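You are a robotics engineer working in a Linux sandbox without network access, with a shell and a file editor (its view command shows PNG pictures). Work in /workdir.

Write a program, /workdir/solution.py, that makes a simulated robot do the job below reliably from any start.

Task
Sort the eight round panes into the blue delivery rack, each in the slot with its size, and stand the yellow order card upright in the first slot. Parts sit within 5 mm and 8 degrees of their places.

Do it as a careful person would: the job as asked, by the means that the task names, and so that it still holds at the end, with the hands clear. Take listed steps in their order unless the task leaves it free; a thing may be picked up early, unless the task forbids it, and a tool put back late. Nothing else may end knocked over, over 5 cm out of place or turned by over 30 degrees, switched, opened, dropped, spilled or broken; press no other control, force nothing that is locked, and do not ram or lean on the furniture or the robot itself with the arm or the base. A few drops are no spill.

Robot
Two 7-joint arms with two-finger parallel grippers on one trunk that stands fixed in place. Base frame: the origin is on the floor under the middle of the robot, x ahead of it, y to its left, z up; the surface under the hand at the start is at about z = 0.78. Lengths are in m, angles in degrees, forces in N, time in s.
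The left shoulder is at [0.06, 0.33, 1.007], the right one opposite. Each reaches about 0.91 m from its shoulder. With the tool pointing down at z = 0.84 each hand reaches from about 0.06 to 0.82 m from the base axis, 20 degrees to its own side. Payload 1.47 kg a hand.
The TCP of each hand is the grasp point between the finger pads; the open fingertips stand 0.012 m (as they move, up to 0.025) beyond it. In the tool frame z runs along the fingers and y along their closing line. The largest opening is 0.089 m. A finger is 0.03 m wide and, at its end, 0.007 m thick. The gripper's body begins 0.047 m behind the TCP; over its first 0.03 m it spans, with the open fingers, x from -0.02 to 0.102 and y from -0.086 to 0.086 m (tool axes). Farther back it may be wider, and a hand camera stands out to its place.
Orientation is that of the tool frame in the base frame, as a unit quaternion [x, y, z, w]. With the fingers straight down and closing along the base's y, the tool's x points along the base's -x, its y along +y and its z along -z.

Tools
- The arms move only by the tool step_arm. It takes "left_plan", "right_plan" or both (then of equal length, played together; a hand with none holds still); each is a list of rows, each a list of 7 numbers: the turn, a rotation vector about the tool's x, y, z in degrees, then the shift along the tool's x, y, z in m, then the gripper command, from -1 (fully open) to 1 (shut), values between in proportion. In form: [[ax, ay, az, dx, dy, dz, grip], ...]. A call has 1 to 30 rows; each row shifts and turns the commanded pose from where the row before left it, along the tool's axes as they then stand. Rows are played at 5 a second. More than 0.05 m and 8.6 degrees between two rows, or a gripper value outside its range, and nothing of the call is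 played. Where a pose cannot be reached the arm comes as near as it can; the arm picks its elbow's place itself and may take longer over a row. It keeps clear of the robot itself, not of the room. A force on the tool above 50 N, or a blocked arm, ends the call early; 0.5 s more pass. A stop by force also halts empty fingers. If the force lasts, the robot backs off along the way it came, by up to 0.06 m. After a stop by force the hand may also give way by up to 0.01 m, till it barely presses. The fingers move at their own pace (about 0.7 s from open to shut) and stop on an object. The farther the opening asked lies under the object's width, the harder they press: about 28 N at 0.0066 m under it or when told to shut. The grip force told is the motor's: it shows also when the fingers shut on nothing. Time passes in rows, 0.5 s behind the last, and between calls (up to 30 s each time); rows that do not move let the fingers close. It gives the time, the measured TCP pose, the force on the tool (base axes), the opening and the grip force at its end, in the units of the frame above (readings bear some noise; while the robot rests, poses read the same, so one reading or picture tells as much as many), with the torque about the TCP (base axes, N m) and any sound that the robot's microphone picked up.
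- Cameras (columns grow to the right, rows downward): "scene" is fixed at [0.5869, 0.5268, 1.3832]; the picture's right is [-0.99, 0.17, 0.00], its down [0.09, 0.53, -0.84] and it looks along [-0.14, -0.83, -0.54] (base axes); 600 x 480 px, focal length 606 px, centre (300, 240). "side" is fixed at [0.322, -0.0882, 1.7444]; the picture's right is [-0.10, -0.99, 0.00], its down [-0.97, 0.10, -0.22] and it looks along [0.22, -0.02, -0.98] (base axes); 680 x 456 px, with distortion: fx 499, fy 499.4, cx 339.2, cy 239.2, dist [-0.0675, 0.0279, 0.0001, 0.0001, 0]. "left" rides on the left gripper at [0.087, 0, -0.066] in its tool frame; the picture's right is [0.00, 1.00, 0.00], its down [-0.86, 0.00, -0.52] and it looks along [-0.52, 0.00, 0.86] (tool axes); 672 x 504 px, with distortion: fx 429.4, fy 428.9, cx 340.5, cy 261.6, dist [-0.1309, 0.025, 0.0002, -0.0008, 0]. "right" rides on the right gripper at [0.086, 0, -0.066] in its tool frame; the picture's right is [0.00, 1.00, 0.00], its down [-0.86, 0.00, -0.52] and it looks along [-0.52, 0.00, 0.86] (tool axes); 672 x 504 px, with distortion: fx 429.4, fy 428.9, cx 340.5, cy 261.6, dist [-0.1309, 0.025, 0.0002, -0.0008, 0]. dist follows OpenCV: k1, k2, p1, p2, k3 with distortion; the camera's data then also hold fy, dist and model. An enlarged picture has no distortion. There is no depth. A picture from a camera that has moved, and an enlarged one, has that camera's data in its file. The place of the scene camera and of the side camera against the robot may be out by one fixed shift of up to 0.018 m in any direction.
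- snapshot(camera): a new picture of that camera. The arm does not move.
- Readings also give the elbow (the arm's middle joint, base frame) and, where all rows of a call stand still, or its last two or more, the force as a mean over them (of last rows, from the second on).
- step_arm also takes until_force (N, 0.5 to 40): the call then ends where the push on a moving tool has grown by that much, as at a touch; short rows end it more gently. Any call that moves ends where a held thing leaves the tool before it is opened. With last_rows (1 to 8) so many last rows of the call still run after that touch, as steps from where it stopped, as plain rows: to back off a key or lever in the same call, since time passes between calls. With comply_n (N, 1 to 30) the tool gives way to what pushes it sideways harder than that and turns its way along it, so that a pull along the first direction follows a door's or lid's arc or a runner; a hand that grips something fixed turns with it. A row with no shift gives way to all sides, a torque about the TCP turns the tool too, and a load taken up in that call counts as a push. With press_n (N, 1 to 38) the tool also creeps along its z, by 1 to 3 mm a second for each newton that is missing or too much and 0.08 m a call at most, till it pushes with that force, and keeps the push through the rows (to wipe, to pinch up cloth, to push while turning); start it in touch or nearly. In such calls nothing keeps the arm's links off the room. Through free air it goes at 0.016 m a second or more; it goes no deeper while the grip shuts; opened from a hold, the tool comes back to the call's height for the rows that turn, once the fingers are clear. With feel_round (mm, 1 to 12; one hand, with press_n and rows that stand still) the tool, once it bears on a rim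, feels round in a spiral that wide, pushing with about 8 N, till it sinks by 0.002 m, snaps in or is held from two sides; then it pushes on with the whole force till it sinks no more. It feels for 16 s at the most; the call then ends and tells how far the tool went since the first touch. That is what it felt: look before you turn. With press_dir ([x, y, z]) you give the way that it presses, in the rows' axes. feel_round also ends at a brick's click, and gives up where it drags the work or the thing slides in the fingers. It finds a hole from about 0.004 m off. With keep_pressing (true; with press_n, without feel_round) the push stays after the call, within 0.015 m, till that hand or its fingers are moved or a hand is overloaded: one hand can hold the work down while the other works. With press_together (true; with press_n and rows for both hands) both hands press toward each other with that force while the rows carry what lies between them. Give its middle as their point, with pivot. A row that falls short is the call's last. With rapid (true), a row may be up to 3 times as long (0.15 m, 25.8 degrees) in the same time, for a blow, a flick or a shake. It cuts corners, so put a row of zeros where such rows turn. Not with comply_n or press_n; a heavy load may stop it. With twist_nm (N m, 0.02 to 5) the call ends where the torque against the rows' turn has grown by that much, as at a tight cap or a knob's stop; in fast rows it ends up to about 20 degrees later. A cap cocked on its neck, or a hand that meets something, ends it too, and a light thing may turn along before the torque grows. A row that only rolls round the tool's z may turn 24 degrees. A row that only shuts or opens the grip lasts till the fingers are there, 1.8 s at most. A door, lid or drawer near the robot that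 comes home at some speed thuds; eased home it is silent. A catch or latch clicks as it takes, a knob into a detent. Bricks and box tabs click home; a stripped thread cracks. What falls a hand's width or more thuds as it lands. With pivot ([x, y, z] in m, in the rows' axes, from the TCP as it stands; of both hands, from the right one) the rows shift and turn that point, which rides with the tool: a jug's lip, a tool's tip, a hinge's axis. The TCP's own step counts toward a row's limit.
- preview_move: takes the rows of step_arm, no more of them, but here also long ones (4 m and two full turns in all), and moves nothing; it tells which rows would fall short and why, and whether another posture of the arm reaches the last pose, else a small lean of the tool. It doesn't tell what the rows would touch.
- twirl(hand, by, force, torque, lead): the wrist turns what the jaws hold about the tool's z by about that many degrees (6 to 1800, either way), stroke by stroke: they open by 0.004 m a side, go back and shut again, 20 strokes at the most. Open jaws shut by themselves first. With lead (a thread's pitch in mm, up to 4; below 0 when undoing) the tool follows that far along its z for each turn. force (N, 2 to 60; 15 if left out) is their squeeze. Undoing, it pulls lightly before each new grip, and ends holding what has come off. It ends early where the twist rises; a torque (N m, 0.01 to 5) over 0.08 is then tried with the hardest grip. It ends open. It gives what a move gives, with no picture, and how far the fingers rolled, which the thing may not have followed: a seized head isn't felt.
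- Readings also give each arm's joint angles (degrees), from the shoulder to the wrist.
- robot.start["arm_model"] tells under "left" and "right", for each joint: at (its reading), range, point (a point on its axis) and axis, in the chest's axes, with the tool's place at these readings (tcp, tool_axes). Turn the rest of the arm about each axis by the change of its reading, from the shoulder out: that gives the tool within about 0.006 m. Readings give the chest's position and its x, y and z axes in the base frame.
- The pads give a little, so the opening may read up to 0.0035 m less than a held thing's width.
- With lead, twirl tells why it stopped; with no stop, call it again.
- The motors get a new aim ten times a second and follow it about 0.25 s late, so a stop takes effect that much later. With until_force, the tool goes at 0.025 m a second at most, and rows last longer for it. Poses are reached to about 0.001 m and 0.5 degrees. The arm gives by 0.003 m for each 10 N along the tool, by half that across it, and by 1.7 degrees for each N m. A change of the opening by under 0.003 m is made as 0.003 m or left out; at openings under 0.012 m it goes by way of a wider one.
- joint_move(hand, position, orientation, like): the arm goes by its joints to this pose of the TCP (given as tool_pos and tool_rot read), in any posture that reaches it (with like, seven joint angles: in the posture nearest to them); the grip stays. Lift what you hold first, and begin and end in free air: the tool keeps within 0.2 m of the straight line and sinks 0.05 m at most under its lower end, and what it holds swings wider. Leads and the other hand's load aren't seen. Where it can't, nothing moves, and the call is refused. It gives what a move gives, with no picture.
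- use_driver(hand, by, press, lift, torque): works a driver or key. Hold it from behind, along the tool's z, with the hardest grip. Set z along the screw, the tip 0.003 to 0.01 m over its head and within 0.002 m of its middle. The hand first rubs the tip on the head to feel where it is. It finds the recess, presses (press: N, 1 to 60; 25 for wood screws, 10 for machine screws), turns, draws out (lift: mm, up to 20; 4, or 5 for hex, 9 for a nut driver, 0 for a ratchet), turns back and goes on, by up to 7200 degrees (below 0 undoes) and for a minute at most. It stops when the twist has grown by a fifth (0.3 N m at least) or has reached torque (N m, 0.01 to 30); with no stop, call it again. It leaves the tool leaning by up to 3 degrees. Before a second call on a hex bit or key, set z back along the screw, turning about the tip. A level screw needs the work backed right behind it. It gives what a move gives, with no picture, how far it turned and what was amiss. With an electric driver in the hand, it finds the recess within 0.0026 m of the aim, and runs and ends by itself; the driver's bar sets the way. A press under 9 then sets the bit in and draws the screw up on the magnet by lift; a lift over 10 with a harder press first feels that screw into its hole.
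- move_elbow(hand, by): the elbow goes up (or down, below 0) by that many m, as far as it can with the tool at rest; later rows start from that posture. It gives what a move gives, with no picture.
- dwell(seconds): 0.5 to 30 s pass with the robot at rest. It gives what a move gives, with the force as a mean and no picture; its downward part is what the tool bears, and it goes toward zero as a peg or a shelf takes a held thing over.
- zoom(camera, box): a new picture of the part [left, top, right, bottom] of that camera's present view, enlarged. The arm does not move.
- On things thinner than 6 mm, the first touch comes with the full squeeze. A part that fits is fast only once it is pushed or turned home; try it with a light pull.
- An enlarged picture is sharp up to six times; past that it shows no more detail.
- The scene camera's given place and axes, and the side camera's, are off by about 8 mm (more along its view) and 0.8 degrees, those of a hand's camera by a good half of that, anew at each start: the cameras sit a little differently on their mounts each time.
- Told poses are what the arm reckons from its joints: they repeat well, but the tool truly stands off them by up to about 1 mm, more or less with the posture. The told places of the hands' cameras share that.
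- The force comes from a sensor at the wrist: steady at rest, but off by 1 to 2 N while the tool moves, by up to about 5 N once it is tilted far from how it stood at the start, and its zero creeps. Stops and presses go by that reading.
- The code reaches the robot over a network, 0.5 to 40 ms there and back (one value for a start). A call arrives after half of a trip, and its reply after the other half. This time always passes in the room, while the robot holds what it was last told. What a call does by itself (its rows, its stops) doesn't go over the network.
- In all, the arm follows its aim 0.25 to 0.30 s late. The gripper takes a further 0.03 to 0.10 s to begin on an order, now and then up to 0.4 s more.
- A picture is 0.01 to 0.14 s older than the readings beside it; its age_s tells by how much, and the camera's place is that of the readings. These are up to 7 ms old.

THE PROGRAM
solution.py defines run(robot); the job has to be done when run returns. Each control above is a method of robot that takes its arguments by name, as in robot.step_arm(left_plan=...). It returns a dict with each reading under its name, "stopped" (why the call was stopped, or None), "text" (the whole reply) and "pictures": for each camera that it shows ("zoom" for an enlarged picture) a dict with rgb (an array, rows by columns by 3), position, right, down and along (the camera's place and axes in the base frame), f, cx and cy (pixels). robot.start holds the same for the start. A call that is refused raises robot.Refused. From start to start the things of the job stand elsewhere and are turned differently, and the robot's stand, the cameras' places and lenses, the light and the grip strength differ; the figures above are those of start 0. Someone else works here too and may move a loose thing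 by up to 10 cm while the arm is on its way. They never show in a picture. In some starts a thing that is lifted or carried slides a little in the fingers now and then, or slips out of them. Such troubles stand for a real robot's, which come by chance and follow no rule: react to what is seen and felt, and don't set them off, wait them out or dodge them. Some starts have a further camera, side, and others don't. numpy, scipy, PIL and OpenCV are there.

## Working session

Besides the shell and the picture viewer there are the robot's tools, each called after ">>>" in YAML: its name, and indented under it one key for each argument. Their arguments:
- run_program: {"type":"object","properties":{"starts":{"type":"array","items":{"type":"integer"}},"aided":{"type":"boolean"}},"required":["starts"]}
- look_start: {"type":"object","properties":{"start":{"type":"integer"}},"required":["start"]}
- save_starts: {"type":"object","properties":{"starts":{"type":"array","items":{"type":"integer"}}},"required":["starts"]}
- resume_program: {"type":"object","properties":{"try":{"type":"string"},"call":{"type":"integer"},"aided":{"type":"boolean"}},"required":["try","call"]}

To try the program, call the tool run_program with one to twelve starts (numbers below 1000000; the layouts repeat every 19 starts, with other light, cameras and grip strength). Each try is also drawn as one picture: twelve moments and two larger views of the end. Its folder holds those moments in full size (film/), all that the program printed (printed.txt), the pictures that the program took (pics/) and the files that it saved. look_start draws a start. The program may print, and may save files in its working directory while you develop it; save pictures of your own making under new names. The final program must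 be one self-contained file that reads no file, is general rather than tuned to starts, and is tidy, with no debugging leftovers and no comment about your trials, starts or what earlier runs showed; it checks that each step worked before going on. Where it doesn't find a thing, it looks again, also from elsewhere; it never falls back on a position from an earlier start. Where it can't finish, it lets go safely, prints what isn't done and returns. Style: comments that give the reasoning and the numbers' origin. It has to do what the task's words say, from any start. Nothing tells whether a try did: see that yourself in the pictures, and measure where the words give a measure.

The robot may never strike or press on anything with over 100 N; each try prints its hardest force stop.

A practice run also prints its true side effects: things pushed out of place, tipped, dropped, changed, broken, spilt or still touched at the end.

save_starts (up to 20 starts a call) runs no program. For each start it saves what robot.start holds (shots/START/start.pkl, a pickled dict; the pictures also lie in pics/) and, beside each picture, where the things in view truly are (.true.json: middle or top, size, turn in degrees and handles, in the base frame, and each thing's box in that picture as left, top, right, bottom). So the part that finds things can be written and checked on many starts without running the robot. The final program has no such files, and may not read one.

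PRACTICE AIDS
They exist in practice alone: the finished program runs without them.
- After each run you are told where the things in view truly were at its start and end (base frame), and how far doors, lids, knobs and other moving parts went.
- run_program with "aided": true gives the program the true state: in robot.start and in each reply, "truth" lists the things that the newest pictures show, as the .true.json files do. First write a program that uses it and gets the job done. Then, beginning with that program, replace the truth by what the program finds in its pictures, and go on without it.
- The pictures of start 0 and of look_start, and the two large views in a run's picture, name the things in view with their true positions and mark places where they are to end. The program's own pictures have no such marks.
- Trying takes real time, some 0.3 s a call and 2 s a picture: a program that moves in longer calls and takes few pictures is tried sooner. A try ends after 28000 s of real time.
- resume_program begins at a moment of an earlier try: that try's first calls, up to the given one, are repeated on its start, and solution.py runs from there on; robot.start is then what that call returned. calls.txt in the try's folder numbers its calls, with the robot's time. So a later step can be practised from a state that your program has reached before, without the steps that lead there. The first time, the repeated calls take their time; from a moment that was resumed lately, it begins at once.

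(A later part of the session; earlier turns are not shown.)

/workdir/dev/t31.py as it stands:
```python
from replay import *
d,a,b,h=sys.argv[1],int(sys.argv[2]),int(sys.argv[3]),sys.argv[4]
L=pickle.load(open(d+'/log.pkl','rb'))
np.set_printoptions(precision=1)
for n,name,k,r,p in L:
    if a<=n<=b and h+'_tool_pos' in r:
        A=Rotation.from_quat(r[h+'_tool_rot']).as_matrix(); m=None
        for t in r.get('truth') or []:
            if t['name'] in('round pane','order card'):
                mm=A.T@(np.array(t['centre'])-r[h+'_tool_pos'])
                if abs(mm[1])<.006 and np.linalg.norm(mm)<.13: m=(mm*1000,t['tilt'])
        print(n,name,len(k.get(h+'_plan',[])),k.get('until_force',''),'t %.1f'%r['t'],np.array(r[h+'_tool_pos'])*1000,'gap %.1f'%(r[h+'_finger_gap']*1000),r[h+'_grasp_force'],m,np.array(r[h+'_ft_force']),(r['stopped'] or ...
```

>>> run_program:
  starts: [19,20,21,22,23,24,25,26,27,28,29,30]
  aided: true

```text
start 19: the program did not end by itself; ended at 34 s after 28 calls; force stops 0; side effects: none; picture: runs/011_start19/film.png
truly, at the start (base frame, m): delivery rack middle [0.576, -0.243, 0.809], turned 150.0 degrees; round pane middle [0.47, 0.064, 0.854], turned -100.0 degrees; round pane middle [0.5, 0.059, 0.837], turned -100.0 degrees; round pane middle [0.531, 0.053, 0.866], turned -100.0 degrees; round pane middle [0.561, 0.048, 0.849], turned -100.0 degrees; round pane middle [0.592, 0.043, 0.878], turned -100.0 degrees; round pane middle [0.622, 0.038, 0.843], turned -100.0 degrees; round pane middle [0.653, 0.033, 0.872], turned -100.0 degrees; round pane middle [0.684, 0.027, 0.86], turned -100.0 degrees; order card middle [0.439, 0.069, 0.842], turned -100.0 degrees; pane stand middle [0.561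, 0.048, 0.809], turned -100.0 degrees
truly, at the end (base frame, m): delivery rack middle [0.576, -0.243, 0.809], turned 150.0 degrees; round pane middle [0.47, 0.064, 0.854], turned -100.0 degrees; round pane middle [0.5, 0.059, 0.837], turned -100.0 degrees; round pane middle [0.531, 0.053, 0.866], turned -100.0 degrees; round pane middle [0.561, 0.048, 0.849], turned -100.0 degrees; round pane middle [0.592, 0.043, 0.878], turned -100.0 degrees; round pane middle [0.622, 0.038, 0.843], turned -100.0 degrees; round pane middle [0.653, 0.033, 0.872], turned -100.0 degrees; round pane middle [0.684, 0.027, 0.86], turned -100.0 degrees; order card middle [0.439, 0.069, 0.842], turned -100.0 degrees; pane stand middle [0.561, 0.048, 0.809], turned -100.0 degrees

start 20: the program ran to its end; ended at 471 s after 244 calls; force stops 0; side effects: none; picture: runs/011_start20/film.png
truly, at the start (base frame, m): delivery rack middle [0.519, -0.102, 0.809], turned 110.0 degrees; round pane middle [0.409, 0.152, 0.854], turned -99.0 degrees; round pane middle [0.44, 0.147, 0.837], turned -99.0 degrees; round pane middle [0.47, 0.142, 0.866], turned -99.0 degrees; round pane middle [0.501, 0.137, 0.849], turned -99.0 degrees; round pane middle [0.532, 0.132, 0.878], turned -99.0 degrees; round pane middle [0.562, 0.127, 0.843], turned -99.0 degrees; round pane middle [0.593, 0.122, 0.872], turned -99.0 degrees; round pane middle [0.624, 0.117, 0.86], turned -99.0 degrees; order card middle [0.379, 0.156, 0.842], turned -99.0 degrees; pane stand middle [0.501, 0.137, 0.809], turned -99.0 degrees
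truly, at the end (base frame, m): delivery rack middle [0.519, -0.102, 0.809], turned 110.0 degrees; round pane middle [0.524, -0.115, 0.854], turned 110.0 degrees; round pane middle [0.611, -0.083, 0.837], turned 110.0 degrees; round pane middle [0.465, -0.137, 0.866], turned 110.0 degrees; round pane middle [0.553, -0.105, 0.849], turned 110.0 degrees; round pane middle [0.407, -0.158, 0.878], turned 110.0 degrees; round pane middle [0.582, -0.094, 0.843], turned 110.0 degrees; round pane middle [0.436, -0.147, 0.872], turned 110.0 degrees; round pane middle [0.494, -0.126, 0.86], turned 110.0 degrees; order card middle [0.64, -0.072, 0.842], turned 110.0 degrees
S 28 1.2 041638275 --------- 0.50 0.13
S 243 1.1 --------- 012345678 0.86 0.14
The eight panes and the order card stand in their slots.

start 21: the program ran to its end; ended at 526 s after 278 calls; force stops 0; side effects: none; picture: runs/011_start21/film.png
truly, at the start (base frame, m): delivery rack middle [0.526, -0.091, 0.809], turned 83.0 degrees; round pane middle [0.409, 0.211, 0.854], turned -91.0 degrees; round pane middle [0.44, 0.21, 0.837], turned -91.0 degrees; round pane middle [0.471, 0.209, 0.866], turned -91.0 degrees; round pane middle [0.502, 0.208, 0.849], turned -91.0 degrees; round pane middle [0.533, 0.208, 0.878], turned -91.0 degrees; round pane middle [0.564, 0.207, 0.843], turned -91.0 degrees; round pane middle [0.595, 0.206, 0.872], turned -91.0 degrees; round pane middle [0.626, 0.205, 0.86], turned -91.0 degrees; order card middle [0.378, 0.211, 0.842], turned -91.0 degrees; pane stand middle [0.502, 0.208, 0.809], turned -91.0 degrees
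truly, at the end (base frame, m): delivery rack middle [0.526, -0.091, 0.809], turned 83.0 degrees; round pane middle [0.524, -0.105, 0.854], turned 83.0 degrees; round pane middle [0.616, -0.115, 0.837], turned 84.0 degrees; round pane middle [0.463, -0.097, 0.866], turned 83.0 degrees; round pane middle [0.555, -0.108, 0.849], turned 83.0 degrees; round pane middle [0.401, -0.09, 0.878], turned 83.0 degrees; round pane middle [0.586, -0.112, 0.843], turned 83.0 degrees; round pane middle [0.431, -0.094, 0.872], turned 83.0 degrees; round pane middle [0.494, -0.101, 0.86], turned 83.0 degrees; order card middle [0.648, -0.119, 0.842], turned 84.0 degrees
S 29 0.7 041638275 --------- 0.79 0.13
  STOP 78 stopped in row 5 (left hand): the held thing left the tool; the commanded pose is now the measured one
Looking again: the 125 mm pane slipped out of the fingers.
S 104 0.9 04163-2-5 -------78 0.72 0.13
S 277 0.8 --------- 012345678 0.91 0.15
The eight panes and the order card stand in their slots.

start 22: the program ran to its end; ended at 1409 s after 828 calls; force stops 0; side effects: none; picture: runs/011_start22/film.png
truly, at the start (base frame, m): delivery rack middle [0.574, -0.169, 0.809], turned -10.0 degrees; round pane middle [0.435, 0.134, 0.854], turned -91.0 degrees; round pane middle [0.466, 0.133, 0.837], turned -91.0 degrees; round pane middle [0.497, 0.132, 0.866], turned -91.0 degrees; round pane middle [0.528, 0.132, 0.849], turned -91.0 degrees; round pane middle [0.559, 0.131, 0.878], turned -91.0 degrees; round pane middle [0.59, 0.131, 0.843], turned -91.0 degrees; round pane middle [0.621, 0.13, 0.872], turned -91.0 degrees; round pane middle [0.652, 0.129, 0.86], turned -91.0 degrees; order card middle [0.404, 0.134, 0.842],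 turned -91.0 degrees; pane stand middle [0.528, 0.132, 0.809], turned -91.0 degrees
truly, at the end (base frame, m): delivery rack middle [0.574, -0.169, 0.809], turned -10.0 degrees; round pane middle [0.56, -0.167, 0.854], turned -10.0 degrees; round pane middle [0.543, -0.259, 0.837], turned -10.0 degrees; round pane middle [0.571, -0.106, 0.866], turned -10.0 degrees; round pane middle [0.554, -0.198, 0.849], turned -10.0 degrees; round pane middle [0.582, -0.045, 0.878], turned -10.0 degrees; round pane middle [0.589, 0.131, 0.843], turned -91.0 degrees; round pane middle [0.634, 0.14, 0.893], turned -95.0 degrees; round pane middle [0.655, 0.129, 0.86], turned -91.0 degrees; order card middle [0.537, -0.289, 0.842], turned -10.0 degrees
63-2-5 --------8 0.49 0.16
S 141 0.9 04163-2-5 --------8 0.33 0.16
Looking again: the left hand touched something on its way in.
S 191 0.9 041-3-2-5 ------6-8 0.43 0.13
Looking again: the fingers touched something on their way down over the 115 mm pane.
S 224 1.0 041-3-2-5 ------6-8 0.29 0.15
Looking again: the fingers touched something on their way down over the 115 mm pane.
S 257 0.9 041-3-2-5 ------6-8 0.31 0.15
Looking again: the fingers touched something on their way down over the 115 mm pane.
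S 290 0.8 041-3-2-5 ------6-8 0.27 0.15
Looking again: the fingers touched something on their way down over the 115 mm pane.
S 323 1.0 041-3-2-5 ------6-8 0.29 0.14
Looking again: the fingers touched something on their way down over the 115 mm pane.
S 356 0.8 041-3-2-5 ------6-8 0.26 0.14
Looking again: the fingers touched something on their way down over the 115 mm pane.
S 389 0.8 041-3-2-5 ------6-8 0.33 0.15
Looking again: the fingers touched something on their way down over the 115 mm pane.
S 422 1.0 041-3-2-5 ------6-8 0.32 0.11
The 105 mm pane slid 20 mm in the fingers: taking a new grip.
   insert 433 the 105 mm pane calls 2 height 20.8
The 95 mm pane slid 18 mm in the fingers: taking a new grip.
   insert 461 the 95 mm pane calls 2 height 22.5
Looking again: the fingers touched something on their way down over the 85 mm pane.
S 512 0.8 0-1---2-5 ---34-6-8 0.33 0.15
Looking again: the fingers touched something on their way down over the 85 mm pane.
S 547 0.9 0-1---2-5 ---34-6-8 0.27 0.20
Looking again: the fingers touched something on their way down over the 85 mm pane.
S 582 0.8 0-1---2-5 ---34-6-8 0.36 0.15
Looking again: the fingers touched something on their way down over the 85 mm pane.
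S 617 0.8 0-1---2-5 ---34-6-8 0.32 0.17
Looking again: the fingers touched something on their way down over the 85 mm pane.
S 652 0.9 0-1---2-5 ---34-6-8 0.32 0.17
Looking again: the fingers touched something on their way down over the 85 mm pane.
S 687 0.9 0-1---2-5 ---34-6-8 0.28 0.15
Looking again: the fingers touched something on their way down over the 85 mm pane.
S 722 0.9 0-1---2-5 ---34-6-8 0.32 0.14
Looking again: the fingers touched something on their way down over the 85 mm pane.
S 757 0.8 0-1---2-5 ---34-6-8 0.32 0.15
   insert 796 the order card calls 4 height 5.6
S 827 0.9 ------2-5 01-34-6-8 0.31 0.18
Not done: the 85 mm pane stands in slot 7 of the stand.
Not done: the 115 mm pane stands in slot 9 of the stand.
Not done: the 135 mm pane is in no slot.

start 23: the program ran to its end; ended at 468 s after 244 calls; force stops 0; side effects: none; picture: runs/011_start23/film.png
truly, at the start (base frame, m): delivery rack middle [0.474, -0.219, 0.809], turned 82.0 degrees; round pane middle [0.403, 0.082, 0.854], turned -100.0 degrees; round pane middle [0.434, 0.077, 0.837], turned -100.0 degrees; round pane middle [0.464, 0.071, 0.866], turned -100.0 degrees; round pane middle [0.495, 0.066, 0.849], turned -100.0 degrees; round pane middle [0.525, 0.061, 0.878], turned -100.0 degrees; round pane middle [0.556, 0.055, 0.843], turned -100.0 degrees; round pane middle [0.586, 0.05, 0.872], turned -100.0 degrees; round pane middle [0.617, 0.044, 0.86], turned -100.0 degrees; order card middle [0.373, 0.088, 0.842], turned -100.0 degrees; pane stand middle [0.495, 0.066, 0.809], turned -100.0 degrees; leaflet middle [0.786, -0.133, 0.913], turned -87.0 degrees; curled sandpaper middle [0.671, -0.432, 0.801], its own corners [[0.708, -0.457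, 0.83], [0.633, -0.41, 0.83], [0.642, -0.394, 0.81], [0.717, -0.44, 0.809]], 36% lying open
truly, at the end (base frame, m): delivery rack middle [0.474, -0.219, 0.809], turned 82.0 degrees; round pane middle [0.472, -0.233, 0.854], turned 82.0 degrees; round pane middle [0.564, -0.246, 0.837], turned 82.0 degrees; round pane middle [0.41, -0.224, 0.866], turned 82.0 degrees; round pane middle [0.503, -0.237, 0.849], turned 82.0 degrees; round pane middle [0.349, -0.214, 0.878], turned 82.0 degrees; round pane middle [0.533, -0.242, 0.843], turned 82.0 degrees; round pane middle [0.38, -0.219, 0.872], turned 82.0 degrees; round pane middle [0.442, -0.228, 0.86], turned 81.0 degrees; order card middle [0.594, -0.25, 0.842], turned 82.0 degrees
S 29 1.6 041638275 --------- 0.61 0.13
The order card slid 14 mm in the fingers: taking a new grip.
S 243 0.7 --------- 012345678 0.52 0.21
The eight panes and the order card stand in their slots.

start 24: the program ran to its end; ended at 493 s after 282 calls; force stops 0; side effects: none; picture: runs/011_start24/film.png
truly, at the start (base frame, m): delivery rack middle [0.467, -0.241, 0.809], turned -7.0 degrees; round pane middle [0.373, 0.077, 0.854], turned -103.0 degrees; round pane middle [0.403, 0.07, 0.837], turned -103.0 degrees; round pane middle [0.433, 0.063, 0.866], turned -103.0 degrees; round pane middle [0.463, 0.055, 0.849], turned -103.0 degrees; round pane middle [0.493, 0.048, 0.878], turned -103.0 degrees; round pane middle [0.523, 0.041, 0.843], turned -103.0 degrees; round pane middle [0.553, 0.034, 0.872], turned -103.0 degrees; round pane middle [0.584, 0.026, 0.86], turned -103.0 degrees; order card middle [0.342, 0.084, 0.842], turned -103.0 degrees; pane stand middle [0.463, 0.055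, 0.809], turned -103.0 degrees
truly, at the end (base frame, m): delivery rack middle [0.467, -0.241, 0.809], turned -7.0 degrees; round pane middle [0.453, -0.239, 0.854], turned -7.0 degrees; round pane middle [0.442, -0.331, 0.837], turned -6.0 degrees; round pane middle [0.46, -0.177, 0.866], turned -7.0 degrees; round pane middle [0.449, -0.27, 0.849], turned -7.0 degrees; round pane middle [0.468, -0.116, 0.878], turned -7.0 degrees; round pane middle [0.446, -0.301, 0.843], turned -7.0 degrees; round pane middle [0.464, -0.147, 0.872], turned -6.0 degrees; round pane middle [0.457, -0.208, 0.86], turned -7.0 degrees; order card middle [0.437, -0.362, 0.842], turned -6.0 degrees
S 29 0.9 041638275 --------- 0.75 0.20
  STOP 178 stopped in row 11 (right hand): the held thing left the tool; the commanded pose is now the measured one
Looking again: the 75 mm pane slipped out of the fingers.
S 206 0.9 0-1------ --2345678 0.93 0.30
The order card slid 10 mm in the fingers: taking a new grip.
S 281 0.9 --------- 012345678 0.93 0.32
The eight panes and the order card stand in their slots.

start 25: the program ran to its end; ended at 444 s after 244 calls; force stops 0; side effects: none; picture: runs/011_start25/film.png
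truly, at the start (base frame, m): delivery rack middle [0.492, -0.182, 0.809], turned -126.0 degrees; round pane middle [0.444, 0.085, 0.854], turned -76.0 degrees; round pane middle [0.474, 0.092, 0.837], turned -76.0 degrees; round pane middle [0.504, 0.1, 0.866], turned -76.0 degrees; round pane middle [0.534, 0.107, 0.849], turned -76.0 degrees; round pane middle [0.564, 0.114, 0.878], turned -76.0 degrees; round pane middle [0.594, 0.122, 0.843], turned -76.0 degrees; round pane middle [0.625, 0.129, 0.872], turned -76.0 degrees; round pane middle [0.655, 0.136, 0.86], turned -76.0 degrees; order card middle [0.414, 0.078, 0.842], turned -76.0 degrees; pane stand middle [0.534, 0.107, 0.809], turned -76.0 degrees
truly, at the end (base frame, m): delivery rack middle [0.492, -0.182, 0.809], turned -126.0 degrees; round pane middle [0.5, -0.171, 0.854], turned -126.0 degrees; round pane middle [0.425, -0.116, 0.837], turned -126.0 degrees; round pane middle [0.55, -0.208, 0.866], turned -126.0 degrees; round pane middle [0.475, -0.153, 0.849], turned -126.0 degrees; round pane middle [0.6, -0.244, 0.878], turned -126.0 degrees; round pane middle [0.451, -0.134, 0.843], turned -126.0 degrees; round pane middle [0.575, -0.226, 0.872], turned -127.0 degrees; round pane middle [0.526, -0.19, 0.86], turned -126.0 degrees; order card middle [0.401, -0.098, 0.842], turned -127.0 degrees
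S 28 0.7 041638275 --------- 0.68 0.19
   insert 212 the order card calls 4 height 0.1
S 243 1.8 --------- 012345678 0.96 0.17
The eight panes and the order card stand in their slots.

start 26: the program ran to its end; ended at 519 s after 284 calls; force stops 0; side effects: none; picture: runs/011_start26/film.png
truly, at the start (base frame, m): delivery rack middle [0.565, -0.275, 0.809], turned 96.0 degrees; round pane middle [0.488, -0.083, 0.854], turned -68.0 degrees; round pane middle [0.517, -0.071, 0.837], turned -68.0 degrees; round pane middle [0.546, -0.06, 0.866], turned -68.0 degrees; round pane middle [0.574, -0.048, 0.849], turned -68.0 degrees; round pane middle [0.603, -0.036, 0.878], turned -68.0 degrees; round pane middle [0.632, -0.024, 0.843], turned -68.0 degrees; round pane middle [0.66, -0.013, 0.872], turned -68.0 degrees; round pane middle [0.689, -0.001, 0.86], turned -68.0 degrees; order card middle [0.46, -0.095, 0.842], turned -68.0 degrees; pane stand middle [0.574, -0.048, 0.809], turned -68.0 degrees
truly, at the end (base frame, m): delivery rack middle [0.565, -0.275, 0.809], turned 96.0 degrees; round pane middle [0.567, -0.289, 0.854], turned 96.0 degrees; round pane middle [0.66, -0.279, 0.837], turned 96.0 degrees; round pane middle [0.506, -0.295, 0.866], turned 96.0 degrees; round pane middle [0.598, -0.286, 0.849], turned 96.0 degrees; round pane middle [0.444, -0.302, 0.877], turned 96.0 degrees; round pane middle [0.629, -0.282, 0.843], turned 96.0 degrees; round pane middle [0.475, -0.299, 0.872], turned -84.0 degrees; round pane middle [0.536, -0.292, 0.86], turned -84.0 degrees; order card middle [0.69, -0.275, 0.842], turned 96.0 degrees
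S 28 1.3 041638275 --------- 0.72 0.15
   insert 128 the 105 mm pane calls 4 height -0.0
   insert 151 the 95 mm pane calls 2 height 13.4
   insert 173 the 85 mm pane calls 2 height 13.3
  STOP 208 stopped in row 9 (right hand): the held thing left the tool; the commanded pose is now the measured one
Looking again: the order card slipped out of the fingers.
S 236 1.8 0-------- -12345678 0.36 0.46
S 283 1.1 --------- 012345678 0.42 0.44
The eight panes and the order card stand in their slots.

start 27: the program ran to its end; ended at 462 s after 244 calls; force stops 0; side effects: none; picture: runs/011_start27/film.png
truly, at the start (base frame, m): delivery rack middle [0.555, -0.191, 0.809], turned 156.0 degrees; round pane middle [0.502, 0.099, 0.854], turned -99.0 degrees; round pane middle [0.532, 0.094, 0.837], turned -99.0 degrees; round pane middle [0.563, 0.089, 0.866], turned -99.0 degrees; round pane middle [0.594, 0.084, 0.849], turned -99.0 degrees; round pane middle [0.624, 0.079, 0.878], turned -99.0 degrees; round pane middle [0.655, 0.074, 0.843], turned -99.0 degrees; round pane middle [0.685, 0.069, 0.872], turned -99.0 degrees; round pane middle [0.716, 0.064, 0.86], turned -99.0 degrees; order card middle [0.471, 0.104, 0.842], turned -99.0 degrees; pane stand middle [0.594, 0.084, 0.809], turned -99.0 degrees
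truly, at the end (base frame, m): delivery rack middle [0.555, -0.191, 0.809], turned 156.0 degrees; round pane middle [0.568, -0.196, 0.854], turned 156.0 degrees; round pane middle [0.607, -0.111, 0.837], turned 156.0 degrees; round pane middle [0.543, -0.253, 0.866], turned 156.0 degrees; round pane middle [0.581, -0.169, 0.849], turned 156.0 degrees; round pane middle [0.517, -0.309, 0.878], turned 156.0 degrees; round pane middle [0.594, -0.14, 0.843], turned 156.0 degrees; round pane middle [0.53, -0.281, 0.872], turned 156.0 degrees; round pane middle [0.555, -0.225, 0.86], turned 155.0 degrees; order card middle [0.618, -0.084, 0.842], turned 156.0 degrees
S 30 0.8 041638275 --------- 0.87 0.10
S 243 1.0 --------- 012345678 0.84 0.23
The eight panes and the order card stand in their slots.

start 28: the program ran to its end; ended at 443 s after 243 calls; force stops 0; side effects: none; picture: runs/011_start28/film.png
truly, at the start (base frame, m): delivery rack middle [0.547, -0.123, 0.809], turned -97.0 degrees; round pane middle [0.496, 0.119, 0.854], turned -73.0 degrees; round pane middle [0.526, 0.128, 0.837], turned -73.0 degrees; round pane middle [0.556, 0.137, 0.866], turned -73.0 degrees; round pane middle [0.585, 0.146, 0.849], turned -73.0 degrees; round pane middle [0.615, 0.155, 0.878], turned -73.0 degrees; round pane middle [0.644, 0.165, 0.843], turned -73.0 degrees; round pane middle [0.674, 0.174, 0.872], turned -73.0 degrees; round pane middle [0.704, 0.183, 0.86], turned -73.0 degrees; order card middle [0.467, 0.109, 0.842], turned -73.0 degrees; pane stand middle [0.585, 0.146, 0.809], turned -73.0 degrees
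truly, at the end (base frame, m): delivery rack middle [0.547, -0.123, 0.809], turned -97.0 degrees; round pane middle [0.549, -0.109, 0.854], turned -97.0 degrees; round pane middle [0.457, -0.098, 0.837], turned -97.0 degrees; round pane middle [0.61, -0.117, 0.866], turned -97.0 degrees; round pane middle [0.518, -0.105, 0.849], turned -97.0 degrees; round pane middle [0.672, -0.125, 0.877], turned -97.0 degrees; round pane middle [0.487, -0.101, 0.843], turned -97.0 degrees; round pane middle [0.641, -0.12, 0.872], turned -97.0 degrees; round pane middle [0.579, -0.113, 0.86], turned -97.0 degrees; order card middle [0.426, -0.094, 0.842], turned -97.0 degrees
S 29 1.0 041638275 --------- 0.47 0.09
S 242 1.0 --------- 012345678 0.69 0.08
The eight panes and the order card stand in their slots.

start 29: the program ran to its end; ended at 464 s after 242 calls; force stops 0; side effects: none; picture: runs/011_start29/film.png
truly, at the start (base frame, m): delivery rack middle [0.527, -0.181, 0.809], turned 74.0 degrees; round pane middle [0.442, 0.131, 0.854], turned -83.0 degrees; round pane middle [0.473, 0.135, 0.837], turned -83.0 degrees; round pane middle [0.503, 0.139, 0.866], turned -83.0 degrees; round pane middle [0.534, 0.142, 0.849], turned -83.0 degrees; round pane middle [0.565, 0.146, 0.878], turned -83.0 degrees; round pane middle [0.596, 0.149, 0.843], turned -83.0 degrees; round pane middle [0.627, 0.153, 0.872], turned -83.0 degrees; round pane middle [0.657, 0.157, 0.86], turned -83.0 degrees; order card middle [0.411, 0.128, 0.842], turned -83.0 degrees; pane stand middle [0.534, 0.142, 0.809], turned -83.0 degrees
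truly, at the end (base frame, m): delivery rack middle [0.527, -0.181, 0.809], turned 74.0 degrees; round pane middle [0.523, -0.194, 0.854], turned 74.0 degrees; round pane middle [0.613, -0.22, 0.837], turned 74.0 degrees; round pane middle [0.464, -0.178, 0.866], turned 74.0 degrees; round pane middle [0.553, -0.203, 0.849], turned 74.0 degrees; round pane middle [0.404, -0.16, 0.878], turned 74.0 degrees; round pane middle [0.583, -0.211, 0.843], turned 74.0 degrees; round pane middle [0.433, -0.169, 0.872], turned 74.0 degrees; round pane middle [0.493, -0.186, 0.86], turned 74.0 degrees; order card middle [0.642, -0.228, 0.842], turned 74.0 degrees
S 29 0.4 041638275 --------- 0.87 0.14
S 241 0.6 --------- 012345678 0.77 0.40
The eight panes and the order card stand in their slots.

start 30: the program ran to its end; ended at 425 s after 247 calls; force stops 0; side effects: none; picture: runs/011_start30/film.png
truly, at the start (base frame, m): delivery rack middle [0.489, -0.059, 0.809], turned -84.0 degrees; round pane middle [0.365, 0.179, 0.854], turned -100.0 degrees; round pane middle [0.396, 0.174, 0.837], turned -100.0 degrees; round pane middle [0.426, 0.169, 0.866], turned -100.0 degrees; round pane middle [0.457, 0.164, 0.849], turned -100.0 degrees; round pane middle [0.487, 0.159, 0.878], turned -100.0 degrees; round pane middle [0.518, 0.153, 0.843], turned -100.0 degrees; round pane middle [0.549, 0.148, 0.872], turned -100.0 degrees; round pane middle [0.579, 0.143, 0.86], turned -100.0 degrees; order card middle [0.335, 0.184, 0.842], turned -100.0 degrees; pane stand middle [0.457, 0.164, 0.809], turned -100.0 degrees
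truly, at the end (base frame, m): delivery rack middle [0.489, -0.059, 0.809], turned -84.0 degrees; round pane middle [0.488, -0.045, 0.854], turned -84.0 degrees; round pane middle [0.395, -0.055, 0.837], turned -84.0 degrees; round pane middle [0.55, -0.038, 0.866], turned -84.0 degrees; round pane middle [0.458, -0.048, 0.849], turned -84.0 degrees; round pane middle [0.612, -0.031, 0.878], turned -84.0 degrees; round pane middle [0.426, -0.051, 0.843], turned -83.0 degrees; round pane middle [0.581, -0.035, 0.872], turned -84.0 degrees; round pane middle [0.519, -0.041, 0.86], turned -84.0 degrees; order card middle [0.365, -0.058, 0.842], turned -83.0 degrees
S 28 1.5 041638275 --------- 0.64 0.15
The order card slid 10 mm in the fingers: taking a new grip.
   insert 213 the order card calls 6 height -0.3
S 246 1.4 --------- 012345678 0.89 0.11
The eight panes and the order card stand in their slots.
```

```bash
cd /workdir && ls runs/011_start19; cat runs/011_start19/printed.txt; tail -5 runs/011_start19/calls.txt; head -20 runs/011_start22/printed.txt; cd dev; python t31.py ../runs/011_start22 48 66 left
```

```text
calls.txt
film
film.png
pics
printed.txt
solution.py
24 29.6 s snapshot
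25 31.9 s joint_move
26 32.0 s snapshot
27 33.8 s joint_move
28 33.8 s snapshot
S 28 0.9 041638275 --------- 0.60 0.14
The 135 mm pane slid 24 mm in the fingers: taking a new grip.
   insert 57 the 135 mm pane calls 2 height 27.0
  STOP 65 stopped in row 6 (left hand): the held thing left the tool; the commanded pose is now the measured one
Looking again: the 135 mm pane slipped out of the fingers.
S 91 0.9 04163-2-5 --------8 0.50 0.14
S 116 0.8 04163-2-5 --------8 0.49 0.16
S 141 0.9 04163-2-5 --------8 0.33 0.16
Looking again: the left hand touched something on its way in.
S 191 0.9 041-3-2-5 ------6-8 0.43 0.13
Looking again: the fingers touched something on their way down over the 115 mm pane.
S 224 1.0 041-3-2-5 ------6-8 0.29 0.15
Looking again: the fingers touched something on their way down over the 115 mm pane.
S 257 0.9 041-3-2-5 ------6-8 0.31 0.15
Looking again: the fingers touched something on their way down over the 115 mm pane.
S 290 0.8 041-3-2-5 ------6-8 0.27 0.15
Looking again: the fingers touched something on their way down over the 115 mm pane.
S 323 1.0 041-3-2-5 ------6-8 0.29 0.14
Looking again: the fingers touched something on their way down over the 115 mm pane.
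S 356 0.8 041-3-2-5 ------6-8 0.26 0.14
48 joint_move 0  t 95.3 [ 621.5  140.2 1107.7] gap 18.9 0.0 None [-0.5 -0.4 -0.2] 
50 step_arm 24 6.0 t 100.7 [621.8 140.6 990.3] gap 18.9 0.1 (array([ -9.5,   0.5, 118.4]), 90) [-0.8 -0.4  0. ] 
52 step_arm 2  t 101.7 [621.7 140.5 991.3] gap 18.9 0.1 (array([-10.8,   0.4, 119.3]), 90) [-0.7 -0.5 -0.3] 
53 step_arm 12 4 t 104.6 [621.6 140.5 930.8] gap 18.9 0.0 (array([ 0.5,  0.2, 59.7]), 90) [-0.5 -0.5  0.2] 
54 step_arm 1  t 105.8 [621.7 140.5 931.9] gap 5.3 27.2 (array([ 0.2,  0.6, 60.8]), 90) [-1.  -0.7  2.1] 
56 step_arm 12 8 t 108.8 [621.3 141.6 991.8] gap 4.7 27.3 (array([-3.7,  0.5, 87.5]), 90) [-0.9 -0.5 -2.1] 
58 step_arm 14 4 t 111.1 [621.4 141.4 958.3] gap 4.7 26.5 (array([-3.7,  0.5, 87. ]), 90) [-0.6 -0.4 -1.8] stopped in row 9 (left hand): the force on the too
59 step_arm 1  t 112.1 [621.5 141.4 958.5] gap 18.9 0.0 (array([-3.9,  0.7, 87.2]), 90) [-0.5 -0.6 -0.1] 
60 step_arm 6 4 t 113.8 [621.4 140.7 931.2] gap 18.9 0.1 (array([ 0.1, -0.3, 60.2]), 90) [-0.6 -0.4  0. ] 
61 step_arm 1  t 114.9 [621.4 140.7 931.4] gap 5.3 26.8 (array([ 0.1, -0.2, 60.4]), 90) [-0.5 -0.4  0.1] 
63 step_arm 12 8 t 117.9 [621.5 139.9 991.1] gap 4.7 27.1 (array([-0.8, -0.6, 60.9]), 90) [-0.4 -0.5 -2.1] 
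65 step_arm 6  t 119.5 [ 621.5  140.3 1107.7] gap 0.0 22.6 None [-0.2 -0.4 -0.4] stopped in row 6 (left hand): the held thing left 
66 step_arm 1  t 120.6 [ 621.5  140.3 1108.1] gap 18.9 0.0 None [-0.3 -0.4 -0.2] 
```

View /workdir/runs/011_start22/film.png

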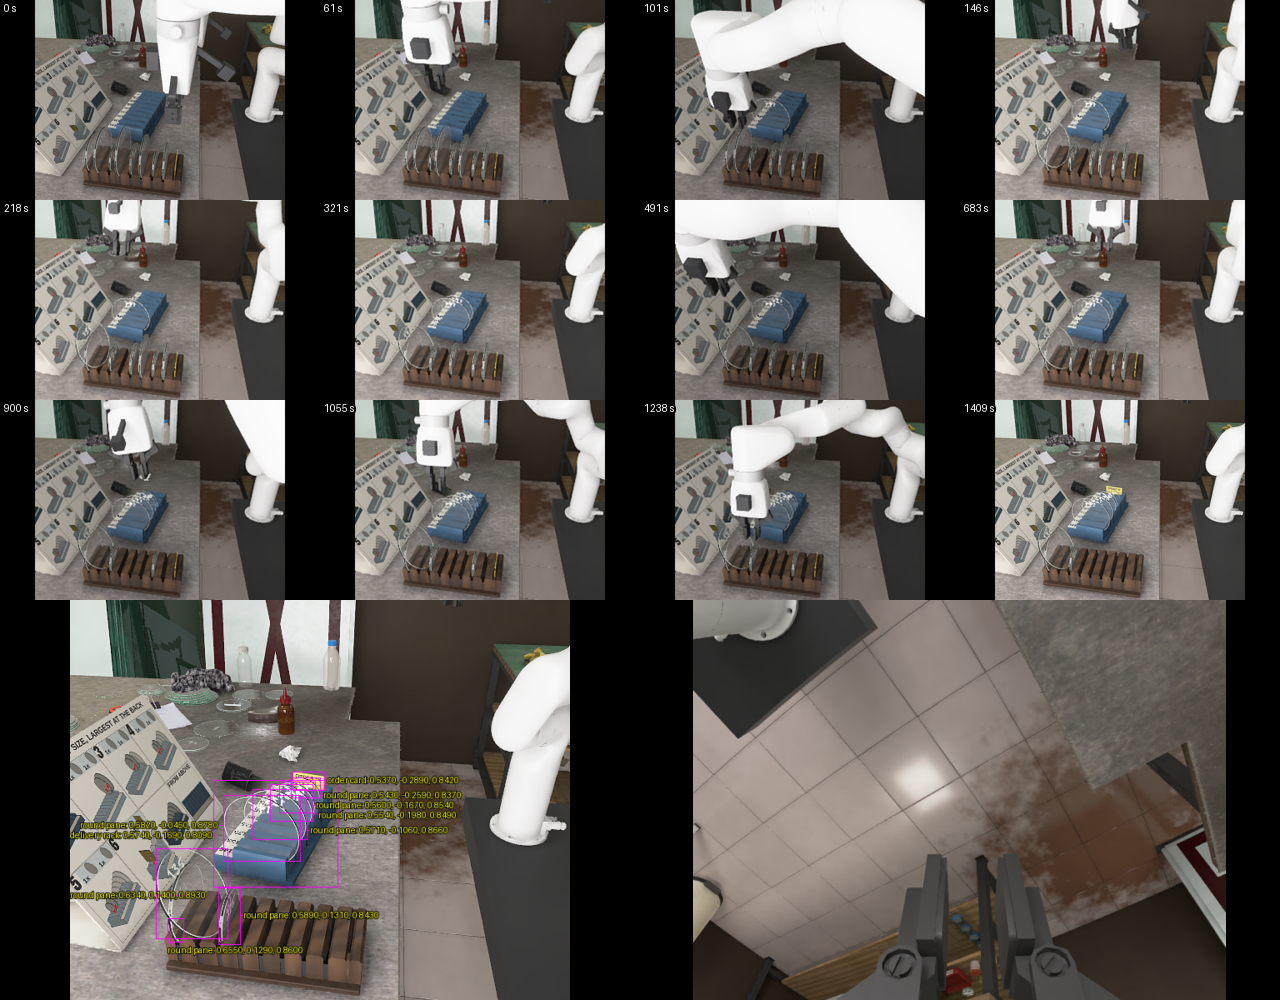

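```bash
cd /workdir && ls runs/011_start19/pics | head -40 | tr '\n' ' '; free -m; dmesg 2>/dev/null | tail -5; ls -la --time-style=full-iso runs/011_start19 runs/011_start19/pics | tail -12; ls -la --time-style=full-iso runs/011_start20 | tail -8
```

```text
000_left.json 000_left.png 000_right.json 000_right.png 000_scene.json 000_scene.png 000_side.json 000_side.png 006_left.json 006_left.png 008_left.json 008_left.png 010_left.json 010_left.png 013_left.json 013_left.png 015_left.json 015_left.png 017_left.json 017_left.png 021_right.json 021_right.png 023_right.json 023_right.png 026_right.json 026_right.png 028_right.json 028_right.png 031_right.json 031_right.png 033_right.json 033_right.png                total        used        free      shared  buff/cache   available
Mem:            3984         326        3455          13         429        3657
Swap:              0           0           0
-rw-r--r-- 1 agent agent    277 1970-01-01 00:00:00.000000000 +0000 021_right.json
-rw-r--r-- 1 agent agent 561038 1970-01-01 00:00:00.000000000 +0000 021_right.png
-rw-r--r-- 1 agent agent    279 1970-01-01 00:00:00.000000000 +0000 023_right.json
-rw-r--r-- 1 agent agent 544261 1970-01-01 00:00:00.000000000 +0000 023_right.png
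-rw-r--r-- 1 agent agent    280 1970-01-01 00:00:00.000000000 +0000 026_right.json
-rw-r--r-- 1 agent agent 568675 1970-01-01 00:00:00.000000000 +0000 026_right.png
-rw-r--r-- 1 agent agent    279 1970-01-01 00:00:00.000000000 +0000 028_right.json
-rw-r--r-- 1 agent agent 556869 1970-01-01 00:00:00.000000000 +0000 028_right.png
-rw-r--r-- 1 agent agent    278 1970-01-01 00:00:00.000000000 +0000 031_right.json
-rw-r--r-- 1 agent agent 538151 1970-01-01 00:00:00.000000000 +0000 031_right.png
-rw-r--r-- 1 agent agent    275 1970-01-01 00:00:00.000000000 +0000 033_right.json
-rw-r--r-- 1 agent agent 563465 1970-01-01 00:00:00.000000000 +0000 033_right.png
drwxr-xr-x 51 agent agent   4096 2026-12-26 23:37:32.442709853 +0000 ..
-rw-r--r--  1 agent agent   5040 1970-01-01 00:00:00.000000000 +0000 calls.txt
drwxr-xr-x  2 agent agent   4096 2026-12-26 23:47:18.890737889 +0000 film
-rw-r--r--  1 agent agent 955883 1970-01-01 00:00:00.000000000 +0000 film.png
-rw-r--r--  1 agent agent 906041 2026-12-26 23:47:01.210737044 +0000 log.pkl
drwxr-xr-x  2 agent agent   4096 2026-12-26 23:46:23.126643965 +0000 pics
-rw-r--r--  1 agent agent    136 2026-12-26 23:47:01.194737043 +0000 printed.txt
-rw-r--r--  1 agent agent  61693 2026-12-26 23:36:30.038476066 +0000 solution.py
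```

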